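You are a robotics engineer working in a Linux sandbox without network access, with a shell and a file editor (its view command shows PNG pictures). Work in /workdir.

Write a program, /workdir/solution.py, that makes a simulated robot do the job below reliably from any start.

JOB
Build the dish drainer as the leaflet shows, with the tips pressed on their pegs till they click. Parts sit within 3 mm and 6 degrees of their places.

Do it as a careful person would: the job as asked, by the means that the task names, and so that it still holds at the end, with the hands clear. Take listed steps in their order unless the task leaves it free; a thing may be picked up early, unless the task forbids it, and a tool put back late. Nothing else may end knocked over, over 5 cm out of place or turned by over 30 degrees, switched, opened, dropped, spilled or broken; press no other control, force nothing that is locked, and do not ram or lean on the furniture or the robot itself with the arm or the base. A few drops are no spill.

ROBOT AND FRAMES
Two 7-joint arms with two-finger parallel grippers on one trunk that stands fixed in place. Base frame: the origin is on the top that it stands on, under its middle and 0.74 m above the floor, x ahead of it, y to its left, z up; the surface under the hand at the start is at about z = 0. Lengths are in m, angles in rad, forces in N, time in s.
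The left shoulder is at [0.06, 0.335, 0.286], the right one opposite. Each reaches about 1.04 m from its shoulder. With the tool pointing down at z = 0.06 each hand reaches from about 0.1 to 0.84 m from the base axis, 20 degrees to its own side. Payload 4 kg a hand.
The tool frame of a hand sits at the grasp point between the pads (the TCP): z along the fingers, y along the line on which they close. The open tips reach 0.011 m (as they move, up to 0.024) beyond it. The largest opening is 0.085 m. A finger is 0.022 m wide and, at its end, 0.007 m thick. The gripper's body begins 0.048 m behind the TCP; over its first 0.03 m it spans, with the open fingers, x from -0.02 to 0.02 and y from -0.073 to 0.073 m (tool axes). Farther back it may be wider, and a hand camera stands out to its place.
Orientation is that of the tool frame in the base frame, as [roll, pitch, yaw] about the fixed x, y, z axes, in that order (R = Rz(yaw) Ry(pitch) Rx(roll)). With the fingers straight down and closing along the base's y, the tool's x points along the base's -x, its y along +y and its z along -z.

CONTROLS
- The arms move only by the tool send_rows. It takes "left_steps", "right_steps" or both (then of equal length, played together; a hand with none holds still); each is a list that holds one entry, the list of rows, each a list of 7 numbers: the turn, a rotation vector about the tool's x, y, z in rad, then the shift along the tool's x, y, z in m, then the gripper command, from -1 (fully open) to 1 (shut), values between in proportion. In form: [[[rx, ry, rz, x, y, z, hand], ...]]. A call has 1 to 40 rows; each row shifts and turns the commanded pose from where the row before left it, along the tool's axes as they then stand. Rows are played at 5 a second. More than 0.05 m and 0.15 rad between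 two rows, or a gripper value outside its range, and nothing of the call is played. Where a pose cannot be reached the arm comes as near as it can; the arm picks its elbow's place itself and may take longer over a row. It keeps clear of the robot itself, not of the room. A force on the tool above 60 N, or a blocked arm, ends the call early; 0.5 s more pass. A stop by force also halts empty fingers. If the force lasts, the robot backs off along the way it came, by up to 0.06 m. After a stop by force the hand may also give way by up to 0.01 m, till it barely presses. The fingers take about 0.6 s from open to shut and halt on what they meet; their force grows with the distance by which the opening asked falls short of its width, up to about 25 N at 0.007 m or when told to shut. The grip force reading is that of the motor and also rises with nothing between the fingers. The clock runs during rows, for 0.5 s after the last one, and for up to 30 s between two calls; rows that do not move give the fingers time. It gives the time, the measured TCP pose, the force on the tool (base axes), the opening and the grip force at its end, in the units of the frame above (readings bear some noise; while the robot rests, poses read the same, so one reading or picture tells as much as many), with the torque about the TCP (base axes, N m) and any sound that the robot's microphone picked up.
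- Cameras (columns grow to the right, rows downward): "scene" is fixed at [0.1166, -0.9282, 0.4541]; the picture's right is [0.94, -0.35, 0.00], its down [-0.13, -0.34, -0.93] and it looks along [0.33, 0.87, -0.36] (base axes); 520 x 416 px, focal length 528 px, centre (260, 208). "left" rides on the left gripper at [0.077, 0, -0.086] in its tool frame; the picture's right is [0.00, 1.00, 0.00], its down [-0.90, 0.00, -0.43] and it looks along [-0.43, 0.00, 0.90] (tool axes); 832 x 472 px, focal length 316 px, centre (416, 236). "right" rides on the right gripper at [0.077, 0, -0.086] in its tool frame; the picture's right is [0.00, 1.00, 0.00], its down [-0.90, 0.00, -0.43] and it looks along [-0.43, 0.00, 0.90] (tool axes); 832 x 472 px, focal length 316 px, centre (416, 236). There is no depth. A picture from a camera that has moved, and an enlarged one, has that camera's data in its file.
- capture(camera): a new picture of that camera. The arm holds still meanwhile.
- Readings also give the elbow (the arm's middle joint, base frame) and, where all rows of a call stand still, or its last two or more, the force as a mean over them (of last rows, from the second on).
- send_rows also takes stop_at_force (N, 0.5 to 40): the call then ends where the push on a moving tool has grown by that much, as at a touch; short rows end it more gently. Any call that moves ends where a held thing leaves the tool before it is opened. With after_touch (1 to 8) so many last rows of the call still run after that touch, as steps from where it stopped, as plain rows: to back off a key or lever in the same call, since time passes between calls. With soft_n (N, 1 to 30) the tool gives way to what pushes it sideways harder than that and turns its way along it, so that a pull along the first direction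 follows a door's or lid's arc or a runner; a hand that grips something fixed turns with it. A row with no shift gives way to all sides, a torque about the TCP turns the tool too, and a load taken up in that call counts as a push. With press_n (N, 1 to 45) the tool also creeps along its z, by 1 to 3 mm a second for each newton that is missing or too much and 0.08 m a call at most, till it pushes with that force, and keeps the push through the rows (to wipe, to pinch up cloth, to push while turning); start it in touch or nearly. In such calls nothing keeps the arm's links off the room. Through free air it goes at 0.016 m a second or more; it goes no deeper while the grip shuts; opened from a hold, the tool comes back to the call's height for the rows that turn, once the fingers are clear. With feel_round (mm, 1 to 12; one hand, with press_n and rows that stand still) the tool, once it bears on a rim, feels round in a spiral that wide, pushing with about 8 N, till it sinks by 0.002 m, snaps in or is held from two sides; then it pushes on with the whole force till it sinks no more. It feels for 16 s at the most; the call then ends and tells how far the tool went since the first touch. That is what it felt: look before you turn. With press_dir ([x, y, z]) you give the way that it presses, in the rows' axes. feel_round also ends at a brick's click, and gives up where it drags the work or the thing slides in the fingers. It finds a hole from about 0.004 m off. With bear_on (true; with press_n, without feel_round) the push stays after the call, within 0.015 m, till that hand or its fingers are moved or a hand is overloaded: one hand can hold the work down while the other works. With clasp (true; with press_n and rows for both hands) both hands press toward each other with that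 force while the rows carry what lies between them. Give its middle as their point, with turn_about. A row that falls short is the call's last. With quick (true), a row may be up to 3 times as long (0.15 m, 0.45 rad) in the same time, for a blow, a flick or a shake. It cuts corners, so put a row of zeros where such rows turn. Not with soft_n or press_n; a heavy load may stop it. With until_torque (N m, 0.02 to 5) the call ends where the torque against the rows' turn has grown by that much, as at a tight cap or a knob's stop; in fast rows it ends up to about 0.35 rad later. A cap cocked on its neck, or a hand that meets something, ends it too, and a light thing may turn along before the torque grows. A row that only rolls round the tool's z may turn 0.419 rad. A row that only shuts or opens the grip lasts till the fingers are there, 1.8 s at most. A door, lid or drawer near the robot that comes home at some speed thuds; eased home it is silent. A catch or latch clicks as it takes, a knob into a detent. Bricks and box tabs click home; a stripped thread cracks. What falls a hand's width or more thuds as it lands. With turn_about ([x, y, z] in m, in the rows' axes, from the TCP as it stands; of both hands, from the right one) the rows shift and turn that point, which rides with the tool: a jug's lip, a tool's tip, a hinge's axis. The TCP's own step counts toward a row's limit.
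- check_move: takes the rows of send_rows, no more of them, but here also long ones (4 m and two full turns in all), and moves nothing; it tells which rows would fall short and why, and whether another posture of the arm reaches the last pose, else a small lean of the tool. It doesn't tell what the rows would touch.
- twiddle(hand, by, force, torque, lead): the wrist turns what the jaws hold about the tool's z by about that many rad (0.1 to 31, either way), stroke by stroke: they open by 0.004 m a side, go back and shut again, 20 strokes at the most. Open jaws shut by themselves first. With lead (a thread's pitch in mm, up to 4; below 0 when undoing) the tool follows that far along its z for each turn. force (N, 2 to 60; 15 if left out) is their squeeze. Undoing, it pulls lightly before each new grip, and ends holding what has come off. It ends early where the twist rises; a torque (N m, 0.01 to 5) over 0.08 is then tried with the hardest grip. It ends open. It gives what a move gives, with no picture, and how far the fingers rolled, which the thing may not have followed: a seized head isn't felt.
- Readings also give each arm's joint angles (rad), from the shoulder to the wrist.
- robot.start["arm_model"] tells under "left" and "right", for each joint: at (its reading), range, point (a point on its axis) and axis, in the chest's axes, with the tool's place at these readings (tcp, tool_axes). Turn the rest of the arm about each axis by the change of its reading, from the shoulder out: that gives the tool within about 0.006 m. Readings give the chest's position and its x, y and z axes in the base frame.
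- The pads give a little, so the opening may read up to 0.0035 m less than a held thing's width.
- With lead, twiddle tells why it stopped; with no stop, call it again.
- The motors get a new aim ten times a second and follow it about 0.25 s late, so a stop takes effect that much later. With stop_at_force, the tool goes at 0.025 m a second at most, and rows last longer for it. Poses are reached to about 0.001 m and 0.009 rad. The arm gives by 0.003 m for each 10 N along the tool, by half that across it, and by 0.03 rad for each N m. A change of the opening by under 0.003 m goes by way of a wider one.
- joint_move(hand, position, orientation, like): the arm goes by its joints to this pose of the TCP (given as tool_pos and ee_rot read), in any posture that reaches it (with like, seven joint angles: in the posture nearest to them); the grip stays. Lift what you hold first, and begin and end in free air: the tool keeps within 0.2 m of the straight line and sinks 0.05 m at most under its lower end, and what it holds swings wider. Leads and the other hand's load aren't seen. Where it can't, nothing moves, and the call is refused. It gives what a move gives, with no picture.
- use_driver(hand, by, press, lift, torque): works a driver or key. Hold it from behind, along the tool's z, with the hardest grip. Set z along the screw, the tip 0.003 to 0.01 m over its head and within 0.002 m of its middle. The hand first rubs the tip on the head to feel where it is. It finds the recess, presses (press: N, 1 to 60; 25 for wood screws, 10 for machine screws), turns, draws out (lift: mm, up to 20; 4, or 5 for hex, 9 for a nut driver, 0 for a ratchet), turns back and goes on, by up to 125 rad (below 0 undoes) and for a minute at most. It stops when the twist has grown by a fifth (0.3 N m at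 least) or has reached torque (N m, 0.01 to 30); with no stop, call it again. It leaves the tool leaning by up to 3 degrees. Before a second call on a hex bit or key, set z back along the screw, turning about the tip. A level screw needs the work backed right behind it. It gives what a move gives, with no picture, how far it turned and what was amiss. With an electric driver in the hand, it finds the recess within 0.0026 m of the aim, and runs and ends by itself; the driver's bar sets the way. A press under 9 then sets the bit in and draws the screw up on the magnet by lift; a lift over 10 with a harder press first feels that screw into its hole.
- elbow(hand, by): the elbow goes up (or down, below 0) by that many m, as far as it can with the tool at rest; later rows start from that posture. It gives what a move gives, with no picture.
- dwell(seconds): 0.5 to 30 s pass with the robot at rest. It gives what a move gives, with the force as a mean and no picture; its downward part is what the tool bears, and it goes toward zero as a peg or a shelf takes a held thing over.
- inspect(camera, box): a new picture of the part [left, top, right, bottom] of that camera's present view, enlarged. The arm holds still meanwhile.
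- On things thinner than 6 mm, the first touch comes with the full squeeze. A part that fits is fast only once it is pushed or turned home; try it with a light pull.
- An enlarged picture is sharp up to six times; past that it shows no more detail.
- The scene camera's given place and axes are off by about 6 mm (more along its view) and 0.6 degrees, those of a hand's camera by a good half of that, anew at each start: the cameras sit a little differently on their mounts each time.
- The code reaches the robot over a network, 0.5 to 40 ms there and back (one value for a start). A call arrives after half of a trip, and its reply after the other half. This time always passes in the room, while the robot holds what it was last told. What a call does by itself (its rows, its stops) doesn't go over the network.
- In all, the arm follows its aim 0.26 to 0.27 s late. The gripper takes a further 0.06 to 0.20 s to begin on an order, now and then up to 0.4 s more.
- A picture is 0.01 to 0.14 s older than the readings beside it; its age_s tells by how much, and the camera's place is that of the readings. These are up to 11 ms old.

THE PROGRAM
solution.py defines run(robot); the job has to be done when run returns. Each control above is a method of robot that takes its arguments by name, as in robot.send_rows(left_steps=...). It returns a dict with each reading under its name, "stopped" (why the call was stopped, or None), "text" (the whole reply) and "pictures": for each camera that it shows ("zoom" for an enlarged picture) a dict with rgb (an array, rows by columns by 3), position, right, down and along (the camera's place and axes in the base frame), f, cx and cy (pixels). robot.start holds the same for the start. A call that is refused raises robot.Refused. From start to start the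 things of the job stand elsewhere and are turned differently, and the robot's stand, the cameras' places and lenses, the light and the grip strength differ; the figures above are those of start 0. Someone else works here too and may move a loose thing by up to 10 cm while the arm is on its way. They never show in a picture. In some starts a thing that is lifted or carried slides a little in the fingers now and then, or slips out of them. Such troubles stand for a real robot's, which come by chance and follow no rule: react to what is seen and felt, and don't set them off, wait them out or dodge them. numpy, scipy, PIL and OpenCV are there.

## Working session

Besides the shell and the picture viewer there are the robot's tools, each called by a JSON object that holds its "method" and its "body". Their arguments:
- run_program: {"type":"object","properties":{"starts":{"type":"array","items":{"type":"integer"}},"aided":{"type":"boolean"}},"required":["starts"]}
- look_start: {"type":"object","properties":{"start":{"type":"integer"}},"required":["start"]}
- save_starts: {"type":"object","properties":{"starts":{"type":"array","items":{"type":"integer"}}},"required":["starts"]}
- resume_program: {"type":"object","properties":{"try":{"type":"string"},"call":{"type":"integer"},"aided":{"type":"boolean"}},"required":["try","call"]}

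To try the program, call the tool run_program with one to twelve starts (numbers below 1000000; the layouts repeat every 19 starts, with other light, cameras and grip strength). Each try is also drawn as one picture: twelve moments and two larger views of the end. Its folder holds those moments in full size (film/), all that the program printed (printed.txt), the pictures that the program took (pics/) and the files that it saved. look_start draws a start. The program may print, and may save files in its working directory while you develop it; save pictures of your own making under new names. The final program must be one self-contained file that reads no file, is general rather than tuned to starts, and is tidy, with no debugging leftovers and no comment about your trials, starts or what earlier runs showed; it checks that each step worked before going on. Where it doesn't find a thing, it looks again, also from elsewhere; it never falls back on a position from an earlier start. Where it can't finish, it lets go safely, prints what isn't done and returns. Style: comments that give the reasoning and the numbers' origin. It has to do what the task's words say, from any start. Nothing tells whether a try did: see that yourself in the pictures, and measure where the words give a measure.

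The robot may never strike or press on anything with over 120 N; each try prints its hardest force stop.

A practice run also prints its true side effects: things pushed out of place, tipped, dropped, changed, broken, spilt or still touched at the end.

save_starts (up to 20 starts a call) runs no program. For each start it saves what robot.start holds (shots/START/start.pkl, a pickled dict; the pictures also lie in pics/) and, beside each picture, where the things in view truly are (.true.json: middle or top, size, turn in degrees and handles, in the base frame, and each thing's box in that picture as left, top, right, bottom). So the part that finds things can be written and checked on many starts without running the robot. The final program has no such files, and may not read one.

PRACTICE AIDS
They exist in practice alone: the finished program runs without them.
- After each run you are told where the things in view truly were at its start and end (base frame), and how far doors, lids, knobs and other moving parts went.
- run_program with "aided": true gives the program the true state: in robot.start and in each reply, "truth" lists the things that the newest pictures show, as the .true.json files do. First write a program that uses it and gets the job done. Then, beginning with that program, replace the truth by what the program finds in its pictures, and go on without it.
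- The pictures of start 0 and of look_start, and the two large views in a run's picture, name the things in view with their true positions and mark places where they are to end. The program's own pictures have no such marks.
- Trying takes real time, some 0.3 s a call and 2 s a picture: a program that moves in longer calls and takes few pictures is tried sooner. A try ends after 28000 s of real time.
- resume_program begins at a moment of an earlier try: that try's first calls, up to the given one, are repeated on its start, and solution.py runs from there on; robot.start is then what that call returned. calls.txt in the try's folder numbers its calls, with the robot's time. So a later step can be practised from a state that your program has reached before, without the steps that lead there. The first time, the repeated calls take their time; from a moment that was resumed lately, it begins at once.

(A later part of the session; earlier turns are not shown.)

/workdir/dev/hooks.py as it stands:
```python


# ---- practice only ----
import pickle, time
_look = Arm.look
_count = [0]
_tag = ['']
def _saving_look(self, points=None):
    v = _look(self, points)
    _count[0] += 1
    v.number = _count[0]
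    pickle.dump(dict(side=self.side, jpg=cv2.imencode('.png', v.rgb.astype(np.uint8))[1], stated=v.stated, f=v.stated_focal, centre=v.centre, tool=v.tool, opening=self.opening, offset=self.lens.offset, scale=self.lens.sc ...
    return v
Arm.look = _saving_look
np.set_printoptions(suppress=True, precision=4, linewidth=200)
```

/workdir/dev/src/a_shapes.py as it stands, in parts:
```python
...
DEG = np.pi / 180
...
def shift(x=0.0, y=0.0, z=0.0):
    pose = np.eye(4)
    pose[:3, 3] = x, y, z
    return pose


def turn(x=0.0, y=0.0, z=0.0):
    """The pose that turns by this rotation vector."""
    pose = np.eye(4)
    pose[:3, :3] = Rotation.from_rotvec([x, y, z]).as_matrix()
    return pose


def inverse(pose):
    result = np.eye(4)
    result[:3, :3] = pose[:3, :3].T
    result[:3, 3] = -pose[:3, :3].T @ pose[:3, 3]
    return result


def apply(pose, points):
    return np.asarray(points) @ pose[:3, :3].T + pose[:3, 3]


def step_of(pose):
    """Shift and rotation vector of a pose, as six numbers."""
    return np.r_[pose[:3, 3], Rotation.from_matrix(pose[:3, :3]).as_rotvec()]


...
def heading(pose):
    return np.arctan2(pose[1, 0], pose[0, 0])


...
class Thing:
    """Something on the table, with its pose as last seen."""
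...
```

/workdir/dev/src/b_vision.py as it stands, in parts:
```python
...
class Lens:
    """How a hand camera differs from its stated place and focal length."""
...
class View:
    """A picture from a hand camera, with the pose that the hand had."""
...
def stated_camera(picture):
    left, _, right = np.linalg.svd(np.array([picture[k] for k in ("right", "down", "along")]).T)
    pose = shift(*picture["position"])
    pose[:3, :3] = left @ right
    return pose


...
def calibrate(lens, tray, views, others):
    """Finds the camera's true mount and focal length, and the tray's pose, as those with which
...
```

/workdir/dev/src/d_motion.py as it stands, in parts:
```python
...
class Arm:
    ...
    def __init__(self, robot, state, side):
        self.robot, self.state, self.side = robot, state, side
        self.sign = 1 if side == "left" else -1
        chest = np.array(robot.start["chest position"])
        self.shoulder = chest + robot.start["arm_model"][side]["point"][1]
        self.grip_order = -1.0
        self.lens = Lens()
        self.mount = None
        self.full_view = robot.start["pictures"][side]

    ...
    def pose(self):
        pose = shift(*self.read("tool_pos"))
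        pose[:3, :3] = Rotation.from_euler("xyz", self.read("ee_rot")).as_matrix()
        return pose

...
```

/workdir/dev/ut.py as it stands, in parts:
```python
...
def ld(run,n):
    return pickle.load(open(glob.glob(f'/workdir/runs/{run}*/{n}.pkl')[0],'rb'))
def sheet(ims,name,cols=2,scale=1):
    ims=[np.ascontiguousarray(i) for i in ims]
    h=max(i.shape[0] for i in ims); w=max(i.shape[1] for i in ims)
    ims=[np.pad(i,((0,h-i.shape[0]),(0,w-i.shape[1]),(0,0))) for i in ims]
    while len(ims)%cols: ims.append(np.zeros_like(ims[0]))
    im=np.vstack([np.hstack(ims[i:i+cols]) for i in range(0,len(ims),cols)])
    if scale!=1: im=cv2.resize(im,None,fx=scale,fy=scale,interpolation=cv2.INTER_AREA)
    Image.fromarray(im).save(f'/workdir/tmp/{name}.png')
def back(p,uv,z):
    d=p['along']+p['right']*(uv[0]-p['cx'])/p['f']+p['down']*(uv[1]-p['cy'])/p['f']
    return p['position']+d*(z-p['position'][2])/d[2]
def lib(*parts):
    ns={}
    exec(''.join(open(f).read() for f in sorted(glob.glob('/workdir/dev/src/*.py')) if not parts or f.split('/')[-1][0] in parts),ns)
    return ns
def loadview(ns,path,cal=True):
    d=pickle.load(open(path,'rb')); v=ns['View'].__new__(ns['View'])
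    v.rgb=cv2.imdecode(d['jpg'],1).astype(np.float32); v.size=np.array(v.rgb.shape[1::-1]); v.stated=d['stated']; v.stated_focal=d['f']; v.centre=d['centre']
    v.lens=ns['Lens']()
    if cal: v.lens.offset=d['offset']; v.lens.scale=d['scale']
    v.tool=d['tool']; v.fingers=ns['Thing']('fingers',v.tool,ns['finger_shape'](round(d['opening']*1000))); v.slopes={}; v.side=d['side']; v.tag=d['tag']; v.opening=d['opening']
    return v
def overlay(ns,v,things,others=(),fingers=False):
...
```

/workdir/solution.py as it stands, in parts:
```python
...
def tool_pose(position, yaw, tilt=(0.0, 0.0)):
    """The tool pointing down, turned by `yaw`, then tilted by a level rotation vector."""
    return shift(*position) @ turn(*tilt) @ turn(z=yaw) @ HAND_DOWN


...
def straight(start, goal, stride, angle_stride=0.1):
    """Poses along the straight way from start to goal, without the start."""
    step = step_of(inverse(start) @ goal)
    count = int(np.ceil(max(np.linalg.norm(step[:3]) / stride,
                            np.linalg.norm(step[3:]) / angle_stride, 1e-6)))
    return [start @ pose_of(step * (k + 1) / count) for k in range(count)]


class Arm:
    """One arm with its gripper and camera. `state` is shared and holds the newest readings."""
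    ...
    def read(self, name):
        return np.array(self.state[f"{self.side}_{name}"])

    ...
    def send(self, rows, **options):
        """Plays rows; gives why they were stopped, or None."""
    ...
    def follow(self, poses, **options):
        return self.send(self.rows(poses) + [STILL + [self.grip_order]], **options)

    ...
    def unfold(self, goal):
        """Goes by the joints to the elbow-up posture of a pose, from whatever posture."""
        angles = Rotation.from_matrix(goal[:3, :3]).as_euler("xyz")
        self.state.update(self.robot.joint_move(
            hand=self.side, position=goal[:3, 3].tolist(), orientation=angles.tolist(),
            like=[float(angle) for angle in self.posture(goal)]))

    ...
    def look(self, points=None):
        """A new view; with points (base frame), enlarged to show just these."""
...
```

```bash
cd /workdir; ls runs/008_start4 runs/008_start13 runs/008_start13/pics; cat runs/008_start4/printed.txt; cat runs/008_start4/calls.txt | cut -c1-200; cd dev; python -c "
from ut import *
ns=lib()
ims=[]
for s in (4,13):
  for k in (1,2,3,4):
    v=loadview(ns,f'/workdir/runs/008_start{s}/v00{k}.pkl'); ims.append(v.rgb.astype(np.uint8))
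sheet(ims[4:],'a')
import pickle
print(pickle.load(open('/workdir/runs/008_start13/truth.pkl','rb')))
"
```

```text
runs/008_start13:
calls.txt
film
film.png
pics
printed.txt
solution.py
truth.pkl
v001.pkl
v002.pkl
v003.pkl
v004.pkl

runs/008_start13/pics:
000_left.json
000_left.png
000_right.json
000_right.png
000_scene.json
000_scene.png
008_left.json
008_left.png
011_left.json
011_left.png
013_right.json
013_right.png
016_right.json
016_right.png

runs/008_start4:
calls.txt
film
film.png
pics
printed.txt
solution.py
truth.pkl
v001.pkl
v002.pkl
v003.pkl
v004.pkl
right None [-0.796  0.197 -0.25   1.573 -0.326  1.616  2.14 ] [-0.61  0.18  0.    1.58  0.    1.64  2.18] [ 0.0002 -0.0001  0.    ]
left None [-0.668  0.084 -0.375  1.707 -0.394  1.494  1.92 ] [-0.31  0.07  0.    1.72  0.    1.51  1.88] [ 0.0001  0.0003 -0.0002]
left None [-0.546  0.054 -0.457  1.737 -0.421  1.417  1.735] [-0.1   0.03  0.    1.75  0.    1.42  1.67] [-0.0009 -0.0002  0.0001]
left None [ 0.337  0.216 -0.346  1.552  0.417  1.665 -2.272] [ 0.63  0.2   0.    1.55  0.    1.65 -2.2 ] [ 0.0017 -0.0008  0.0007]
right None [-0.73   0.136 -0.288  1.648 -0.358  1.562  2.051] [-0.49  0.12  0.    1.66  0.    1.58  2.06] [-0.0011 -0.0002 -0.0001]
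right None [ 0.003  0.077 -0.304  1.71   0.443  1.508 -1.943] [ 0.29  0.05  0.    1.73  0.    1.5  -1.86] [0.0008 0.0003 0.0001]
1 1.4 s send_rows
2 3.0 s send_rows
3 11.0 s joint_move
4 14.1 s joint_move
5 15.2 s send_rows
6 15.2 s capture
7 22.3 s send_rows
8 22.3 s capture
9 23.5 s send_rows
10 23.5 s capture
11 30.5 s send_rows
12 30.5 s capture
[{'name': 'drainer rail', 'centre': [0.264, -0.072, 0.011], 'size': [0.214, 0.022, 0.022], 'yaw': 93.0, 'tilt': 0, 'foot_top_z': [0.0, 0.022]}, {'name': 'drainer rail', 'centre': [0.185, -0.234, 0.011], 'size': [0.214, 0.022, 0.022], 'yaw': -87.0, 'tilt': 0, 'foot_top_z': [0.0, 0.022]}, {'name': 'tall plate hoop', 'centre': [0.427, 0.129, 0.064], 'size': [0.107, 0.012, 0.111], 'yaw': -98.0, 'tilt': 2, 'foot_top_z': [0.008, 0.119]}, {'name': 'tall plate hoop', 'centre': [0.386, 0.135, 0.064], 'size': [0.107, 0.012, 0.111], 'yaw': -98.0, 'tilt': 2, 'foot_top_z': [0.008, 0.119]}, {'name': 'tall plate hoop', 'centre': [0.469, 0.123, 0.064], 'size': [0.107, 0.012, 0.111], 'yaw': -98.0, 'tilt': 2, 'foot_top_z': [0.008, 0.119]}, {'name': 'low plate hoop', 'centre': [0.343, 0.141, 0.046], 'size': [0.107, 0.012, 0.076], 'yaw': -98.0, 'tilt': 0, 'foot_top_z': [0.008, 0.084]}, {'name': 'low plate hoop', 'centre': [0.301, 0.147, 0.046], 'size': [0.107, 0.012, 0.076], 'yaw': -98.0, 'tilt': 0, 'foot_top_z': [0.008, 0.084]}, {'name': 'glass peg', 'centre': [0.356, -0.428, 0.058], 'size': [0.016, 0.016, 0.1], 'yaw': 94.0, 'tilt': 0, 'foot_top_z': [0.008, 0.108]}, {'name': 'glass peg', 'centre': [0.401, -0.425, 0.058], 'size': [0.016, 0.016, 0.1], 'yaw': 94.0, 'tilt': 0, 'foot_top_z': [0.008, 0.108]}, {'name': 'glass peg', 'centre': [0.445, -0.422, 0.058], 'size': [0.016, 0.016, 0.1], 'yaw': 94.0, 'tilt': 0, 'foot_top_z': [0.008, 0.108]}, {'name':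 'cutlery cup', 'centre': [0.434, -0.559, 0.04], 'size': [0.05, 0.13, 0.08], 'yaw': -134.0, 'tilt': 0, 'foot_top_z': [0.0, 0.08]}, {'name': 'cup divider', 'centre': [0.491, -0.418, 0.054], 'size': [0.042, 0.004, 0.092], 'yaw': -86.0, 'tilt': 2, 'foot_top_z': [0.008, 0.1]}, {'name': 'cup divider', 'centre': [0.535, -0.415, 0.054], 'size': [0.042, 0.004, 0.092], 'yaw': -86.0, 'tilt': 2, 'foot_top_z': [0.008, 0.1]}, {'name': 'peg tip', 'centre': [0.246, -0.595, 0.01], 'size': [0.021, 0.021, 0.02], 'yaw': 73.0, 'tilt': 0, 'foot_top_z': [0.0, 0.021]}, {'name': 'peg tip', 'centre': [0.212, -0.487, 0.01], 'size': [0.021, 0.021, 0.02], 'yaw': 2.0, 'tilt': 0, 'foot_top_z': [0.0, 0.021]}, {'name': 'peg tip', 'centre': [0.253, -0.206, 0.01], 'size': [0.021, 0.021, 0.02], 'yaw': 88.0, 'tilt': 0, 'foot_top_z': [0.0, 0.021]}]
```

View /workdir/tmp/a.png

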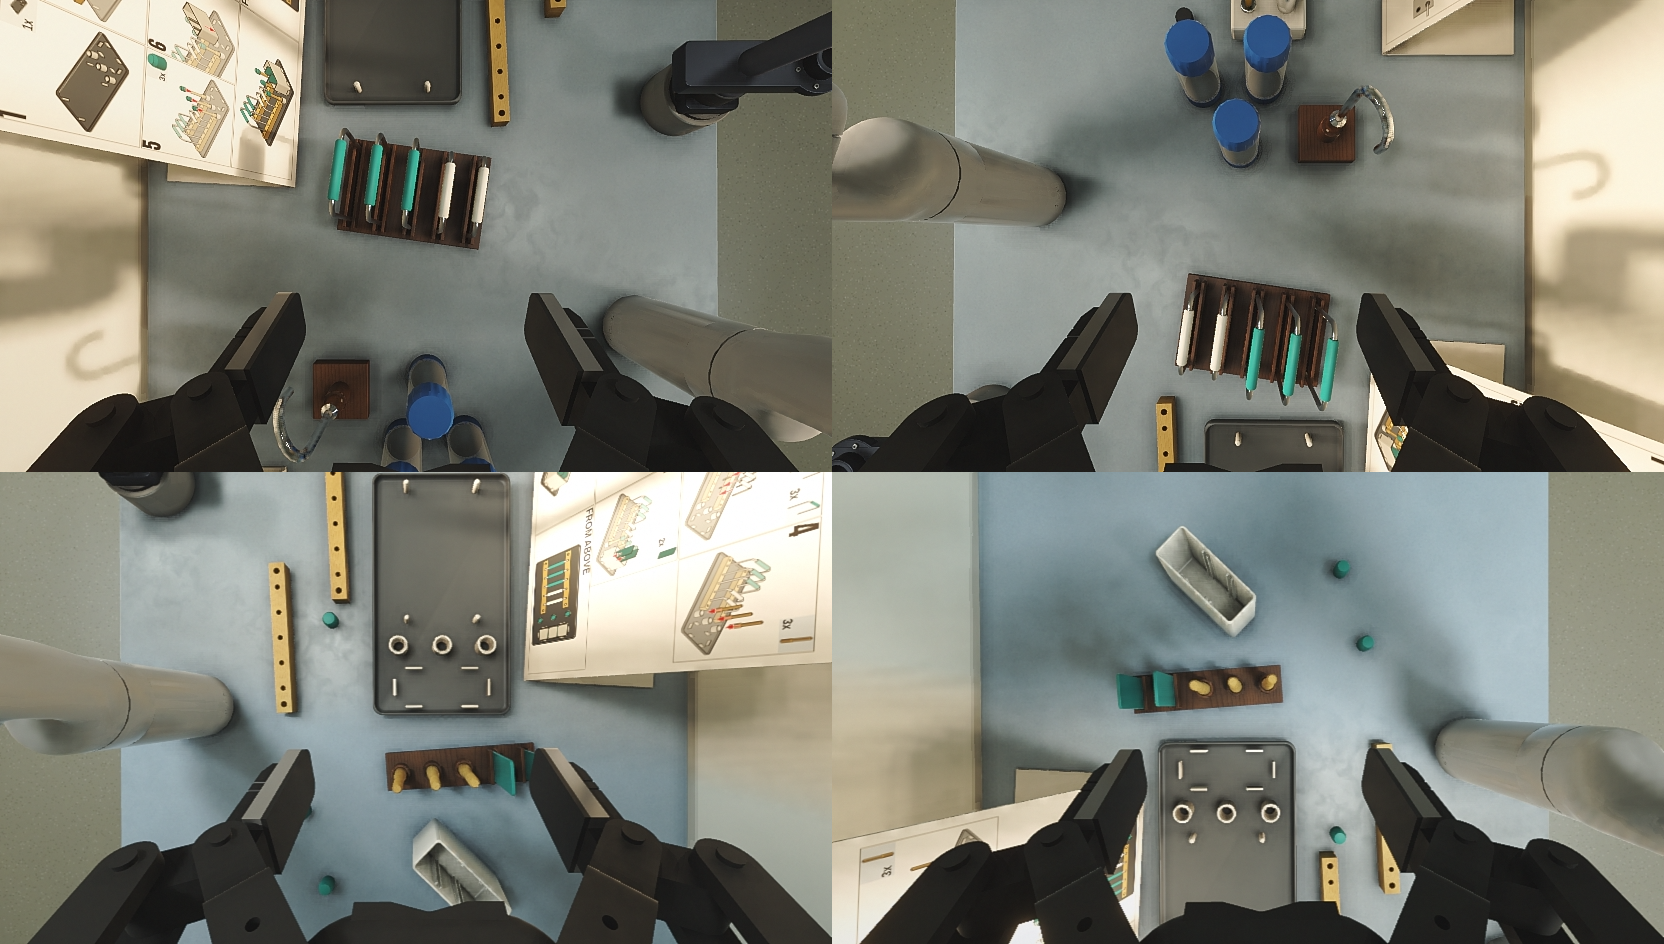

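```bash
cd /workdir; ls runs/005_start0/*.pkl | xargs -n1 basename | tr '\n' ' '; grep -n "def run" -A40 runs/005_start0/solution.py | head -70; python - <<'E'
import sys; sys.path.insert(0,'dev')
from ut import *
p=ld('005','L0'); print({k:(v if k!='rgb' else v.shape) for k,v in p.items()})
import json,glob
print(open(glob.glob('/workdir/shots/0/pics/*scene*.true.json')[0]).read()[:200])
E
```

```text
L0.pkl L1.pkl L2.pkl L3.pkl L4.pkl L5.pkl L6.pkl L7.pkl L8.pkl Lp0.pkl Lp1.pkl Lp2.pkl Lp3.pkl Lp4.pkl Lp5.pkl Lp6.pkl Lp7.pkl Lp8.pkl Lz0.pkl Lz1.pkl Lz2.pkl Lz3.pkl Lz4.pkl Lz5.pkl Lz6.pkl Lz7.pkl Lz8.pkl R0.pkl R1.pkl R2.pkl R3.pkl R4.pkl R5.pkl Rp0.pkl Rp1.pkl Rp2.pkl Rp3.pkl Rp4.pkl Rp5.pkl Rz0.pkl Rz1.pkl Rz2.pkl Rz3.pkl Rz4.pkl Rz5.pkl 46:def run(robot):
47-    b=B(robot)
48-    # motion tests
49-    b.go('left',[0.42,0.10,0.25],down(1.57))
50-    for i in range(4):
51-        r=robot.dwell(seconds=0.5); print('dwell',r['left_tool_pos'],r['left_ee_rot'],r['left_force'])
52-    for i in range(3):
53-        r=robot.send_rows(left_steps=[[[0]*6+[-1]]]); print('zero',r['left_tool_pos'],r['left_ee_rot'])
54-    for d in [0.0002]*5+[-0.0002]*5+[0.001]*3+[-0.001]*3:
55-        r=robot.send_rows(left_steps=[[[0,0,0,d,0,0,-1]]]); print('step',d,r['left_tool_pos'],r['left_ee_rot'])
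56-    for d in [0.002]*3+[-0.002]*3:
57-        r=robot.send_rows(left_steps=[[[d,0,0,0,0,0,-1]]]); print('rot',d,r['left_tool_pos'],r['left_ee_rot'])
58-    b.last=r
59-    print(robot.check_move(left_steps=[[[0,0,0,0,0,0.05,-1],[0,0,4,0,0,0.0,-1],[0,0,0,1.0,0,0.0,-1]]]))
60-    print(robot.check_move(left_steps=[[[0,0,0,0,0,0.05,-1]]]))
61-    b.go('right',[0.35,-0.45,0.35],down(-1.57))
62-    T=[0.44,0.04,0.0]
63-    i=0
64-    for yaw,tilt,dist in [(0.3,0.45,0.33),(0.3,0.0,0.33),(1.57,0.45,0.35),(1.57,0.0,0.33),(2.4,0.3,0.33),(3.14,0.3,0.35),(3.14,0.0,0.28),(4.0,0.2,0.35),(4.7,0.4,0.35)]:
65-        b.lookat('left',T,yaw,tilt,dist)
66-        b.cap('left',f'L{i}'); b.zoomat('left',cube([0.44,-0.065,0.01],[0.085,0.075,0.01]),f'Lz{i}'); b.zoomat('left',cube([0.44,0.195,0.01],[0.06,0.02,0.01]),f'Lp{i}');i+=1
67-    b.go('left',[0.40,0.10,0.35],down(3.14))
68-    b.go('left',[0.40,0.45,0.35],down(1.57))
69-    i=0
70-    for yaw,tilt,dist in [(-1.57,0.45,0.35),(-0.3,0.45,0.33),(-0.3,0.0,0.33),(-1.57,0.0,0.33),(-3.14,0.3,0.35),(-4.7,0.4,0.35)]:
71-        b.lookat('right',T,yaw,tilt,dist)
72-        b.cap('right',f'R{i}'); b.zoomat('right',cube([0.44,-0.065,0.01],[0.085,0.075,0.01]),f'Rz{i}');b.zoomat('right',cube([0.44,0.195,0.01],[0.06,0.02,0.01]),f'Rp{i}'); i+=1
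{'position': array([ 0.3029, -0.0027,  0.2979]), 'right': array([-0.2952,  0.9554,  0.0015]), 'down': array([0.8609, 0.2653, 0.4341]), 'along': array([ 0.4145,  0.1295, -0.9008]), 'f': 316.5, 'cx': 416.0, 'cy': 236.0, 'age_s': 0.115, 'rgb': (472, 832, 3), 'reply': {'stopped': None, 'text': 'taken', 'taken': ''}}
{"time_s": 0.0, "things": [{"name": "drainer rail", "centre": [0.187, 0.247, 0.011], "size": [0.214, 0.022, 0.022], "yaw": 71.0, "tilt": 0, "foot_top_z": [0.0, 0.022], "box": [95, 190, 127, 233]}, {"n
```

```bash
cd /workdir; cat runs/005_start0/printed.txt | head -30 | cut -c1-150; cat > tmp/t1.py <<'E'
import sys,time; sys.path.insert(0,'/workdir/dev')
from ut import *
ns=lib('a','b'); globals().update(ns)
np.set_printoptions(suppress=True,precision=2)
mount=shift(0.077,0,-0.086); mount[:3,:3]=np.array([[0,1,0],[-.9030,0,-.4296],[-.4296,0,.9030]]).T
def mk(n,lens):
    p=ld('005',n); return View(p,lens,stated_camera(p)@inverse(mount),0.085)
for names in (['L%d'%i for i in range(9)],['Lz%d'%i for i in range(9)]+['Lp%d'%i for i in range(9)],['L1','L2','L5','L8'],['Lz1','Lz2','Lz5','Lz8'],['Lz1','Lz2','Lz6','Lz8','L3'],['R%d'%i for i in range(6)],['Rz%d'%i for i in range(6)]+['Rp%d'%i for i in range(6)],['Rz2','Rz0','Rz4','Rz5','R3']):
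    lens=Lens(); vs=[mk(n,lens) for n in names]
    tray=Thing('tray',shift(0.417,0.027,0)@turn(z=-91*DEG))
    t=time.time(); s=calibrate(lens,tray,vs,[]); 
    print(names[:5],round(s,2),tray.pose[:3,3]*1000,round(heading(tray.pose)/DEG,2),step_of(lens.offset)*1000,round(lens.scale,4),round(time.time()-t,2))
    if names[0]=='Lz1' and len(names)==4: sheet([overlay(ns,v,[tray]) for v in vs],'a')
E
python tmp/t1.py
```

```text
go left [0.42 0.1  0.25] err mm [-0.9  0.1 -0.8] rot [ 0.      0.0036 -0.0014] None [0.7, 0.4, -0.9] [0.4, 0.349, -0.229, 1.635, 0.082, 1.169, 0.925]
dwell [0.4191, 0.1002, 0.2494] [3.14, 0.0, -1.573] [0.2, -0.5, -0.5]
dwell [0.4191, 0.1002, 0.2494] [3.14, 0.0, -1.573] [0.2, 0.1, -0.4]
dwell [0.4191, 0.1003, 0.2494] [3.14, 0.0, -1.573] [0.2, 0.0, 0.1]
dwell [0.4191, 0.1003, 0.2494] [3.14, 0.0, -1.573] [0.4, 0.8, -0.2]
zero [0.4191, 0.1003, 0.2494] [3.14, 0.0, -1.573]
zero [0.4191, 0.1002, 0.2494] [3.14, 0.0, -1.573]
zero [0.4191, 0.1003, 0.2494] [3.14, 0.0, -1.573]
step 0.0002 [0.4191, 0.1003, 0.2494] [3.14, 0.0, -1.573]
step 0.0002 [0.4197, 0.099, 0.2494] [3.14, 0.0, -1.573]
step 0.0002 [0.4198, 0.0991, 0.2494] [3.14, 0.0, -1.573]
step 0.0002 [0.4198, 0.0991, 0.2495] [3.14, 0.0, -1.573]
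step 0.0002 [0.4198, 0.0991, 0.2494] [3.14, 0.0, -1.573]
step -0.0002 [0.4198, 0.0991, 0.2495] [3.14, 0.0, -1.573]
step -0.0002 [0.4201, 0.0999, 0.2494] [3.14, 0.0, -1.573]
step -0.0002 [0.42, 0.0998, 0.2495] [3.14, 0.0, -1.573]
step -0.0002 [0.42, 0.0998, 0.2494] [3.14, 0.0, -1.573]
step -0.0002 [0.4192, 0.1003, 0.2494] [3.14, 0.0, -1.573]
step 0.001 [0.42, 0.0999, 0.2503] [3.14, 0.0, -1.573]
step 0.001 [0.4197, 0.0989, 0.25] [3.14, 0.0, -1.573]
step 0.001 [0.4204, 0.0975, 0.2501] [3.14, 0.0, -1.573]
step -0.001 [0.4208, 0.0986, 0.2498] [3.14, 0.0, -1.573]
step -0.001 [0.421, 0.0995, 0.2497] [3.14, 0.0, -1.573]
step -0.001 [0.4203, 0.1009, 0.2499] [3.14, 0.0, -1.573]
rot 0.002 [0.4203, 0.1008, 0.2498] [3.14, 0.0, -1.573]
rot 0.002 [0.4205, 0.1007, 0.2499] [-3.135, -0.003, -1.573]
rot 0.002 [0.4194, 0.1011, 0.2497] [-3.135, -0.003, -1.573]
rot -0.002 [0.4194, 0.1011, 0.2497] [-3.135, -0.003, -1.573]
rot -0.002 [0.4194, 0.1011, 0.2497] [-3.137, -0.003, -1.572]
rot -0.002 [0.4194, 0.1011, 0.2496] [3.14, 0.0, -1.573]
['L0', 'L1', 'L2', 'L3', 'L4'] 0.62 [415.64  28.77   0.53] -89.91 [-0.09 -0.63  4.34  0.22 -4.83 -4.31] 0.9931 1.53
['Lz0', 'Lz1', 'Lz2', 'Lz3', 'Lz4'] 0.78 [414.62  30.24  -0.44] -89.75 [-1.08 -0.39  5.93  0.58 -2.47 -3.76] 0.9995 2.26
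['L1', 'L2', 'L5', 'L8'] 0.56 [414.56  30.06   0.12] -90.24 [-0.2   2.67 -0.78  9.77 -4.51  3.5 ] 1.0025 0.54
['Lz1', 'Lz2', 'Lz5', 'Lz8'] 0.77 [414.53  30.54  -0.48] -90.29 [-0.32  0.03  8.67  2.04 -4.46  5.54] 0.9913 0.64
['Lz1', 'Lz2', 'Lz6', 'Lz8', 'L3'] 0.77 [414.51  30.22  -0.51] -89.87 [-0.86 -0.38  6.51  0.77 -2.97 -1.29] 0.9974 0.78
['R0', 'R1', 'R2', 'R3', 'R4'] 0.64 [415.4   30.14  -0.15] -90.49 [-1.23 -1.19  0.93 -2.26 -4.68  1.11] 0.9993 0.84
['Rz0', 'Rz1', 'Rz2', 'Rz3', 'Rz4'] 0.78 [414.1   30.2   -0.21] -89.91 [-1.31 -1.05 -0.34 -1.79 -4.76  0.72] 1.0026 1.67
['Rz2', 'Rz0', 'Rz4', 'Rz5', 'R3'] 0.74 [414.07  30.37  -0.2 ] -90.19 [-0.95 -1.49 -0.85 -3.03 -5.77  5.46] 1.0047 1.16
```

View /workdir/tmp/a.png

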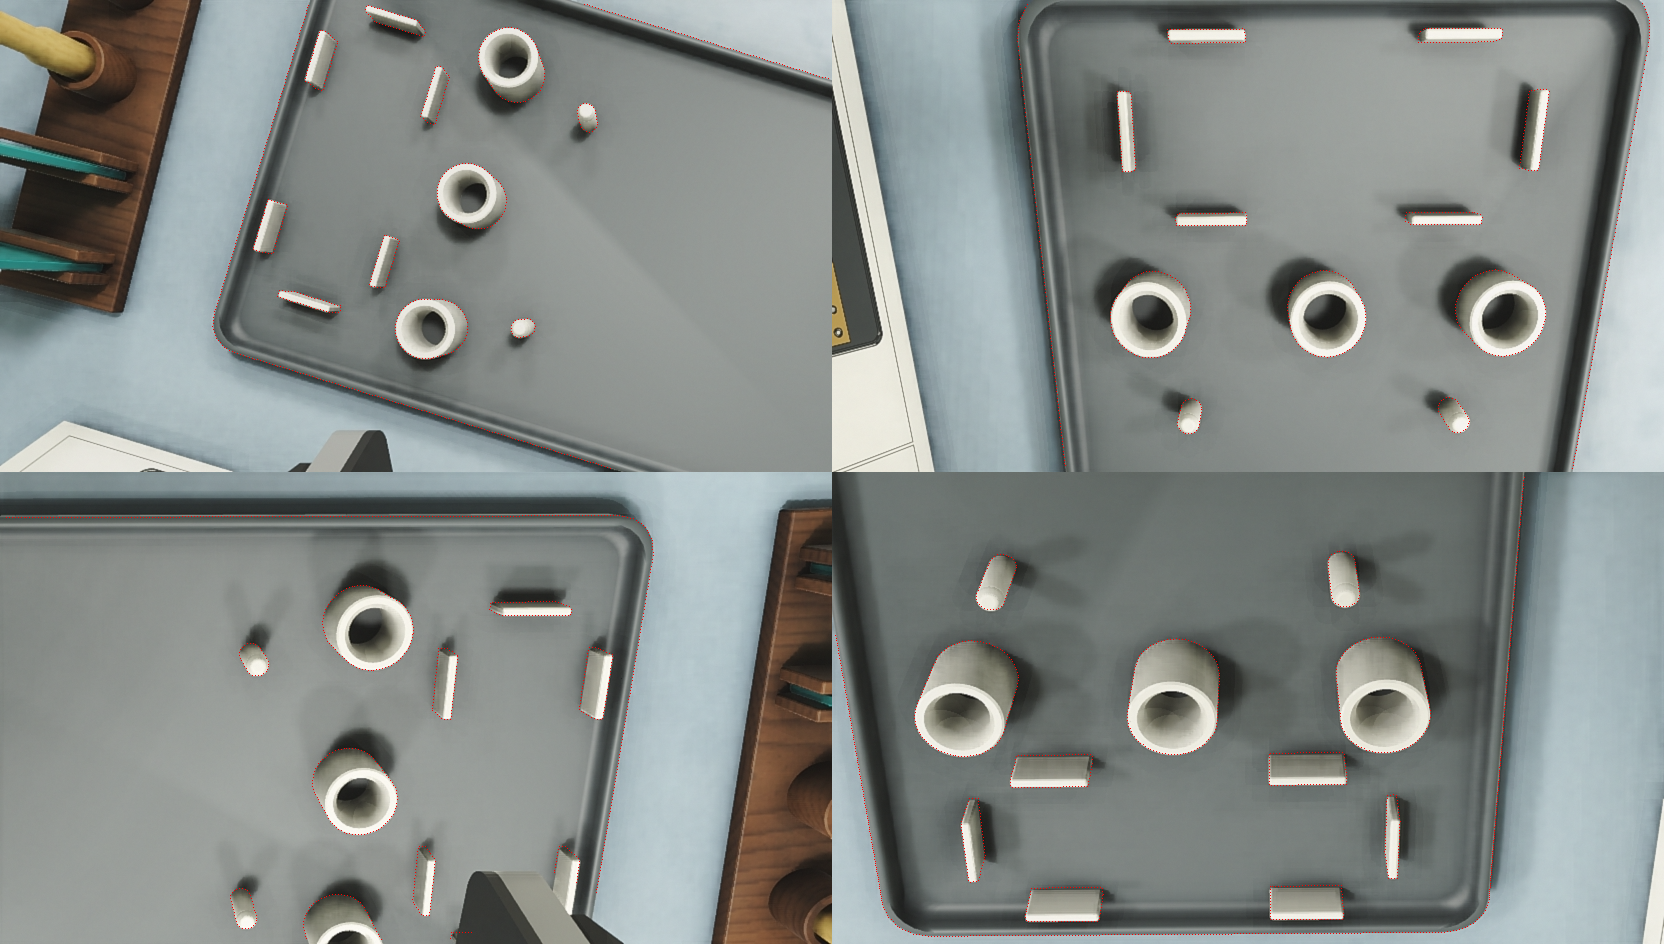

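```bash
cd /workdir; cat > tmp/run_a.py <<'E'
def run(robot):
    state=dict(robot.start)
    a=Arm(robot,state,'left')
    a.unfold(tool_pose([0.42,0.03,0.25],np.pi/2))
    g=tool_pose([0.415,0.0,0.07],np.pi/2)
    a.follow(straight(a.pose,g,0.03))
    a.look()
    log=[]
    steps=[[0]*6]+[[0,0,0,0.0003,0,0]]*5+[[0,0,0,-0.0003,0,0]]*5+[[0,0,0,0,0.0003,0]]*4+[[0,0,0,0,-0.0003,0]]*4+[[0,0,0,0,0,0.001]]*3+[[0.002,0,0,0,0,0]]*3+[[0,0,0,0,0,-0.004],[0,0,0,0,0,0.004]]
    for s in steps:
        a.send([s+[-1]])
        p=robot.inspect(camera='left',box=[416-166,100,416+166,288])['pictures']['zoom']
        log.append((s,a.pose,a.read('joint angles'),p))
    pickle.dump(log,open('log.pkl','wb'))
E
cat dev/src/a_*.py dev/src/b_*.py dev/src/d_*.py dev/hooks.py tmp/run_a.py > solution.py
```

```text
(no output)
```

{"method": "run_program", "body": {"starts": [0]}}

```text
start 0: the program ran to its end; ended at 30 s after 57 calls; force stops 0; side effects: none; picture: runs/009_start0/film.png
truly, at the start (base frame, m): drainer rail middle [0.187, 0.247, 0.011], turned 71.0 degrees; drainer rail middle [0.166, -0.017, 0.011], turned -125.0 degrees; tall plate hoop middle [0.43, 0.369, 0.064], turned -83.0 degrees; tall plate hoop middle [0.389, 0.364, 0.064], turned -83.0 degrees; tall plate hoop middle [0.472, 0.374, 0.064], turned -83.0 degrees; low plate hoop middle [0.346, 0.358, 0.046], turned -83.0 degrees; low plate hoop middle [0.304, 0.353, 0.046], turned -83.0 degrees; glass peg middle [0.32, -0.233, 0.058], turned 93.0 degrees; glass peg middle [0.364, -0.231, 0.058], turned 93.0 degrees; glass peg middle [0.409, -0.229, 0.058], turned 93.0 degrees; cutlery cup middle [0.508, -0.365, 0.04], turned -109.0 degrees; cup divider middle [0.455, -0.227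, 0.054], turned -87.0 degrees; cup divider middle [0.499, -0.224, 0.054], turned -87.0 degrees; peg tip middle [0.17, -0.348, 0.01], turned 57.0 degrees; peg tip middle [0.224, -0.186, 0.01], turned 172.0 degrees; peg tip middle [0.362, -0.365, 0.01], turned 87.0 degrees
truly, at the end (base frame, m): drainer rail middle [0.187, 0.247, 0.011], turned 71.0 degrees; drainer rail middle [0.166, -0.017, 0.011], turned -125.0 degrees; tall plate hoop middle [0.43, 0.369, 0.064], turned -83.0 degrees; tall plate hoop middle [0.389, 0.364, 0.064], turned -83.0 degrees; tall plate hoop middle [0.472, 0.374, 0.064], turned -83.0 degrees; low plate hoop middle [0.346, 0.358, 0.046], turned -83.0 degrees; low plate hoop middle [0.304, 0.353, 0.046], turned -83.0 degrees; glass peg middle [0.32, -0.233, 0.058], turned 93.0 degrees; glass peg middle [0.364, -0.231, 0.058], turned 93.0 degrees; glass peg middle [0.409, -0.229, 0.058], turned 93.0 degrees; cutlery cup middle [0.508, -0.365, 0.04], turned -109.0 degrees; cup divider middle [0.455, -0.227, 0.054], turned -87.0 degrees; cup divider middle [0.499, -0.224, 0.054], turned -87.0 degrees; peg tip middle [0.17, -0.348, 0.01], turned 57.0 degrees; peg tip middle [0.224, -0.186, 0.01], turned 172.0 degrees; peg tip middle [0.362, -0.365, 0.01], turned 87.0 degrees
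```

```bash
cd /workdir; cat > tmp/t2.py <<'E'
import sys,time; sys.path.insert(0,'/workdir/dev')
from ut import *
ns=lib('a','b'); globals().update(ns)
np.set_printoptions(suppress=True,precision=2,linewidth=200)
mount=shift(0.077,0,-0.086); mount[:3,:3]=np.array([[0,1,0],[-.9030,0,-.4296],[-.4296,0,.9030]]).T
log=ld('009','log'); cum=np.zeros(6)
def gray(p): return cv2.GaussianBlur(p['rgb'].astype(np.float32).mean(2),(0,0),1.5)
p0=log[0][3]; g0=gray(p0); T0=log[0][1]; C0=stated_camera(p0)
pts=cv2.goodFeaturesToTrack(g0,60,0.05,15)
for s,T,j,p in log:
    cum+=s
    q,st,_=cv2.calcOpticalFlowPyrLK(g0.astype(np.uint8),gray(p).astype(np.uint8),pts,None,winSize=(31,31))
    d=np.median((q-pts)[:,0],0)
    P=back(p0,(416,236),0.02); 
    def pr(p): 
        l=apply(inverse(stated_camera(p)),P); return l[:2]/l[2]*p['f'],l[2]/p['f']
    e=pr(p)[0]-pr(p0)[0]; k=pr(p0)[1]*1000
    print('cmd',cum[[3,4,5,0]]*1000,'read',step_of(inverse(T0)@T)*1000,'img mm',d*k,'stated',e*k,((j-log[0][2])*1000).round().astype(int))
E
python tmp/t2.py
```

```text
cmd [0. 0. 0. 0.] read [-0.  0.  0.  0.  0.  0.] img mm [0. 0.] stated [0. 0.] [0 0 0 0 0 0 0]
cmd [0.3 0.  0.  0. ] read [-0.5 -1.3 -0.2  0.   0.   0. ] img mm [ 1.25 -0.38] stated [ 1.7 -0.8] [-1  0  0 -1  2  2  2]
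cmd [0.6 0.  0.  0. ] read [-0.5 -1.2  0.1  0.   0.   0. ] img mm [ 1.34 -0.64] stated [ 1.57 -0.74] [-1  2 -2 -1  2  2  2]
cmd [0.9 0.  0.  0. ] read [ 0.4 -0.9 -0.2  0.   0.   0. ] img mm [1.03 0.46] stated [1.29 0.47] [ 0  2 -2 -3  2  2  0]
cmd [1.2 0.  0.  0. ] read [ 0.3 -0.9  1.2  0.   0.   0. ] img mm [0.9  0.79] stated [1.29 0.41] [ 0  4 -2 -1  2  0  0]
cmd [1.5 0.  0.  0. ] read [ 0.3 -0.9  1.1  0.   0.   0. ] img mm [0.99 0.8 ] stated [1.32 0.49] [ 0  4 -2 -1  2  0  0]
cmd [1.2 0.  0.  0. ] read [ 0.3 -0.9  1.1  0.   0.   0. ] img mm [0.97 0.79] stated [1.32 0.5 ] [ 0  4 -2 -1  2  0  0]
cmd [0.9 0.  0.  0. ] read [ 0.3 -0.9  1.1  0.   0.   0. ] img mm [1.01 0.84] stated [1.32 0.39] [ 0  4 -2 -1  2  0  0]
cmd [0.6 0.  0.  0. ] read [-0.9 -1.1  1.2  0.   0.   0. ] img mm [ 1.4  -0.31] stated [ 1.48 -0.57] [-3  4 -2  0  2 -2  2]
cmd [0.3 0.  0.  0. ] read [-0.7 -1.1  1.1  0.   0.   0. ] img mm [ 1.42 -0.21] stated [ 1.52 -0.5 ] [-1  4 -2  0  2 -2  2]
cmd [0. 0. 0. 0.] read [-1.7 -1.8 -0.1  0.   0.   0. ] img mm [ 1.74 -1.74] stated [ 2.07 -1.37] [-5  0 -2  0  2  0  3]
cmd [0.  0.3 0.  0. ] read [-2.  -0.6  0.1  0.   0.   0. ] img mm [ 0.7 -1.8] stated [ 0.79 -1.75] [-3  0 -2  4  2 -2  3]
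cmd [0.  0.6 0.  0. ] read [-2.  -0.7  0.   0.   0.   0. ] img mm [ 0.67 -2.01] stated [ 0.88 -1.77] [-3 -1 -2  4  2 -2  3]
cmd [0.  0.9 0.  0. ] read [-2.1 -0.7  0.1  0.   0.   0. ] img mm [ 0.72 -1.93] stated [ 0.87 -1.75] [-3  0 -2  4  2 -2  3]
cmd [0.  1.2 0.  0. ] read [-2.  -0.7  0.   0.   0.   0. ] img mm [ 0.7 -2. ] stated [ 0.87 -1.78] [-3  0 -2  4  2 -2  3]
cmd [0.  0.9 0.  0. ] read [-2.  -0.7  0.   0.   0.   0. ] img mm [ 0.72 -1.99] stated [ 0.87 -1.78] [-3  0 -2  4  2 -2  3]
cmd [0.  0.6 0.  0. ] read [-1.7 -1.6  0.2  0.   0.   0. ] img mm [ 1.79 -1.52] stated [ 1.76 -1.66] [-5  0 -2  0  2  0  3]
cmd [0.  0.3 0.  0. ] read [-1.7 -1.5  0.2  0.   0.   0. ] img mm [ 1.7  -1.49] stated [ 1.67 -1.66] [-5  0 -2  0  2  0  3]
cmd [0. 0. 0. 0.] read [-1.7 -1.5  0.2  0.   0.   0. ] img mm [ 1.7 -1.6] stated [ 1.68 -1.55] [-5  0 -2  0  2  0  3]
cmd [0. 0. 1. 0.] read [-1.7 -1.5  0.2  0.   0.   0. ] img mm [ 1.71 -1.45] stated [ 1.68 -1.56] [-5  0 -2  0  2  0  3]
cmd [0. 0. 2. 0.] read [-1.6 -1.5  2.2  0.   0.   0. ] img mm [ 1.79 -0.81] stated [ 1.89 -0.84] [-5  6 -2  2  2 -4  3]
cmd [0. 0. 3. 0.] read [-1.5  -1.79  3.    0.    0.    0.  ] img mm [ 1.56 -0.42] stated [ 2.03 -0.44] [-5  7 -2  2  2 -7  3]
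cmd [0. 0. 3. 2.] read [-1.5  -1.79  3.    0.    0.    0.  ] img mm [ 1.56 -0.43] stated [ 2.05 -0.42] [-5  7 -2  4  2 -7  3]
cmd [0. 0. 3. 4.] read [-1.9  -0.49  3.2   7.01  2.95 -9.02] img mm [ 1.28 -0.52] stated [ 1.6  -0.69] [  2   0   4  16   3 -23  -9]
cmd [0. 0. 3. 6.] read [-1.5  -1.49  3.2   7.01  2.95 -9.02] img mm [ 2.34 -0.17] stated [ 2.46 -0.29] [  0   2   4  13   3 -21  -7]
cmd [ 0.  0. -1.  6.] read [-1.3  -1.4  -1.    9.01  2.95 -9.02] img mm [ 2.48 -1.55] stated [ 2.5  -1.66] [  0  -5   2  11   3 -12  -9]
cmd [0. 0. 3. 6.] read [-1.7  -0.89  3.6   9.01  2.95 -9.02] img mm [ 1.27 -0.26] stated [ 1.97 -0.69] [  0   2   2  14   3 -23  -9]
```

```bash
cd /workdir; cat > tmp/t2.py <<'E'
import sys,time; sys.path.insert(0,'/workdir/dev')
from ut import *
ns=lib('a','b'); globals().update(ns)
np.set_printoptions(suppress=True,precision=1,linewidth=200)
mount=shift(0.077,0,-0.086); mount[:3,:3]=np.array([[0,1,0],[-.9030,0,-.4296],[-.4296,0,.9030]]).T
log=ld('009','log'); cum=np.zeros(6)
st=pickle.load(open('/workdir/shots/0/start.pkl','rb')); am=st['arm_model']['left']
def fk(q):
    T=np.eye(4); T[:3,3]=am['tcp']; T[:3,:3]=np.array(am['tool_axes']).T
    for i in range(6,-1,-1):
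        p=np.array(am['point'][i]); T=shift(*p)@turn(*(np.array(am['axis'][i])*(q[i]-am['at'][i])))@shift(*-p)@T
    return T
def gray(p): return cv2.GaussianBlur(p['rgb'].astype(np.float32).mean(2),(0,0),1.5)
p0=log[0][3]; g0=gray(p0); T0=log[0][1]; C0=stated_camera(p0); F0=fk(log[0][2])
pts=cv2.goodFeaturesToTrack(g0,60,0.05,15)
for s,T,j,p in log:
    cum+=s
    q,st,_=cv2.calcOpticalFlowPyrLK(g0.astype(np.uint8),gray(p).astype(np.uint8),pts,None,winSize=(31,31))
    A,_=cv2.estimateAffinePartial2D(pts,q,ransacReprojThreshold=2)
    print('cmd',cum[[3,4,5,0]]*1000,'read',step_of(inverse(T0)@T)*1000,'pic',step_of(mount@inverse(C0)@stated_camera(p)@inverse(mount))*1000,'fk',step_of(inverse(F0)@fk(j))*1000,'imgrot %.1f'%(1000*A[1,0]))
print(p0['position'],p0['along']*1000, repr(p0['position'][0]))
E
python tmp/t2.py; tail -3 runs/009_start0/calls.txt
```

```text
cmd [0. 0. 0. 0.] read [-0.  0.  0.  0.  0.  0.] pic [ 0. -0. -0. -0.  0.  0.] fk [0. 0. 0. 0. 0. 0.] imgrot 0.0
cmd [0.3 0.  0.  0. ] read [-0.5 -1.3 -0.2  0.   0.   0. ] pic [-0.8 -1.7 -0.  -0.1 -0.2  0.1] fk [-0.7 -0.6 -0.2  0.3 -1.7  2.4] imgrot 0.6
cmd [0.6 0.  0.  0. ] read [-0.5 -1.2  0.1  0.   0.   0. ] pic [-0.8 -1.6  0.3 -0.4 -0.4  0.2] fk [-0.3  0.4  0.7 -2.1 -2.1  4. ] imgrot 1.2
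cmd [0.9 0.  0.  0. ] read [ 0.4 -0.9 -0.2  0.   0.   0. ] pic [ 0.5 -1.3  0.1 -0.1 -0.3  0.1] fk [ 0.8 -0.   0.3 -0.6 -0.7  2.9] imgrot 0.8
cmd [1.2 0.  0.  0. ] read [ 0.3 -0.9  1.2  0.   0.   0. ] pic [ 0.  -1.3  1.2 -0.3 -0.7  0.5] fk [ 0.2  0.7  1.7 -2.1 -2.   3. ] imgrot 1.5
cmd [1.5 0.  0.  0. ] read [ 0.3 -0.9  1.1  0.   0.   0. ] pic [ 0.2 -1.3  1.2 -0.1 -0.5  0.5] fk [ 0.2  0.7  1.7 -2.1 -2.   3. ] imgrot 0.4
cmd [1.2 0.  0.  0. ] read [ 0.3 -0.9  1.1  0.   0.   0. ] pic [ 0.2 -1.3  1.2 -0.1 -0.4  0.5] fk [ 0.2  0.7  1.7 -2.1 -2.   3. ] imgrot 2.4
cmd [0.9 0.  0.  0. ] read [ 0.3 -0.9  1.1  0.   0.   0. ] pic [ 0.1 -1.3  1.2 -0.1 -0.5  0.5] fk [ 0.2  0.7  1.7 -2.1 -2.   3. ] imgrot 0.7
cmd [0.6 0.  0.  0. ] read [-0.9 -1.1  1.2  0.   0.   0. ] pic [-1.  -1.5  1.3 -0.3 -0.1  0.2] fk [-0.8 -0.4  1.9 -1.5 -1.3  2. ] imgrot 1.0
cmd [0.3 0.  0.  0. ] read [-0.7 -1.1  1.1  0.   0.   0. ] pic [-0.9 -1.5  1.2 -0.1  0.   0.4] fk [-0.1  0.3  1.9 -1.5 -1.3  4. ] imgrot 0.6
cmd [0. 0. 0. 0.] read [-1.7 -1.8 -0.1  0.   0.   0. ] pic [-1.5 -2.1  0.2 -0.3  0.1 -0.1] fk [-1.3 -1.2 -0.   0.1 -0.   1. ] imgrot -0.1
cmd [0.  0.3 0.  0. ] read [-2.  -0.6  0.1  0.   0.   0. ] pic [-1.8 -0.8  0.2 -0.2 -0.5  0.3] fk [-1.7  0.6  0.8 -1.4 -1.4  3.1] imgrot -0.0
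cmd [0.  0.6 0.  0. ] read [-2.  -0.7  0.   0.   0.   0. ] pic [-1.8 -0.9  0.1 -0.3 -0.4  0.2] fk [-1.5  0.4  0.3 -0.6 -0.7  3.1] imgrot -1.7
cmd [0.  0.9 0.  0. ] read [-2.1 -0.7  0.1  0.   0.   0. ] pic [-1.8 -0.9  0.2 -0.3 -0.5  0.1] fk [-1.7  0.6  0.8 -1.4 -1.4  3.1] imgrot -0.3
cmd [0.  1.2 0.  0. ] read [-2.  -0.7  0.   0.   0.   0. ] pic [-1.8 -0.9  0.1 -0.3 -0.5  0.2] fk [-1.7  0.6  0.8 -1.4 -1.4  3.1] imgrot -2.3
cmd [0.  0.9 0.  0. ] read [-2.  -0.7  0.   0.   0.   0. ] pic [-1.8 -0.9  0.1 -0.3 -0.5  0.2] fk [-1.7  0.6  0.8 -1.4 -1.4  3.1] imgrot -0.4
cmd [0.  0.6 0.  0. ] read [-1.7 -1.6  0.2  0.   0.   0. ] pic [-1.7 -1.8  0.2 -0.4 -0.5  0.1] fk [-1.3 -1.2 -0.   0.1 -0.   1. ] imgrot 1.8
cmd [0.  0.3 0.  0. ] read [-1.7 -1.5  0.2  0.   0.   0. ] pic [-1.7 -1.7  0.2 -0.3 -0.5  0.2] fk [-1.3 -1.2 -0.   0.1 -0.   1. ] imgrot 0.4
cmd [0. 0. 0. 0.] read [-1.7 -1.5  0.2  0.   0.   0. ] pic [-1.6 -1.7  0.2 -0.3 -0.4  0.2] fk [-1.3 -1.2 -0.   0.1 -0.   1. ] imgrot -0.1
cmd [0. 0. 1. 0.] read [-1.7 -1.5  0.2  0.   0.   0. ] pic [-1.6 -1.7  0.2 -0.3 -0.5  0.2] fk [-1.3 -1.2 -0.   0.1 -0.   1. ] imgrot 0.3
cmd [0. 0. 2. 0.] read [-1.6 -1.5  2.2  0.   0.   0. ] pic [-1.6 -1.9  2.5 -0.5 -0.4  0.3] fk [-2.1 -0.4  3.3 -3.  -2.6  1. ] imgrot 0.8
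cmd [0. 0. 3. 0.] read [-1.5 -1.8  3.   0.   0.   0. ] pic [-1.6 -2.   3.7 -0.3 -0.3  0.3] fk [-1.6 -0.9  3.8 -1.6 -1.2  1. ] imgrot 0.9
cmd [0. 0. 3. 2.] read [-1.5 -1.8  3.   0.   0.   0. ] pic [-1.6 -2.   3.7 -0.2 -0.2  0.2] fk [-2.3 -0.1  4.2 -3.  -2.5  1.1] imgrot 0.9
cmd [0. 0. 3. 4.] read [-1.9 -0.5  3.2  7.   3.  -9. ] pic [-2.  -0.9  3.8  8.3  2.9 -8.4] fk [-2.1  0.1  3.5  7.9  1.8 -7.5] imgrot 10.9
cmd [0. 0. 3. 6.] read [-1.5 -1.5  3.2  7.   3.  -9. ] pic [-1.6 -1.7  3.5  8.   2.8 -8.8] fk [-2.4 -1.   3.8  7.2  1.1 -7.6] imgrot 13.4
cmd [ 0.  0. -1.  6.] read [-1.3 -1.4 -1.   9.   2.9 -9. ] pic [-1.7 -1.8 -0.5  8.4  3.1 -8.3] fk [-1.9 -0.3 -0.   6.5  1.8 -8.1] imgrot 12.2
cmd [0. 0. 3. 6.] read [-1.7 -0.9  3.6  9.   2.9 -9. ] pic [-2.  -1.2  3.8  8.   2.9 -8.4] fk [-1.6 -0.4  4.   7.   2.8 -8. ] imgrot 12.5
[ 0.4 -0.1  0.2] [   0.2  431.2 -902.2] np.float64(0.4141)
55 28.7 s inspect
56 29.5 s send_rows
57 29.5 s inspect
```

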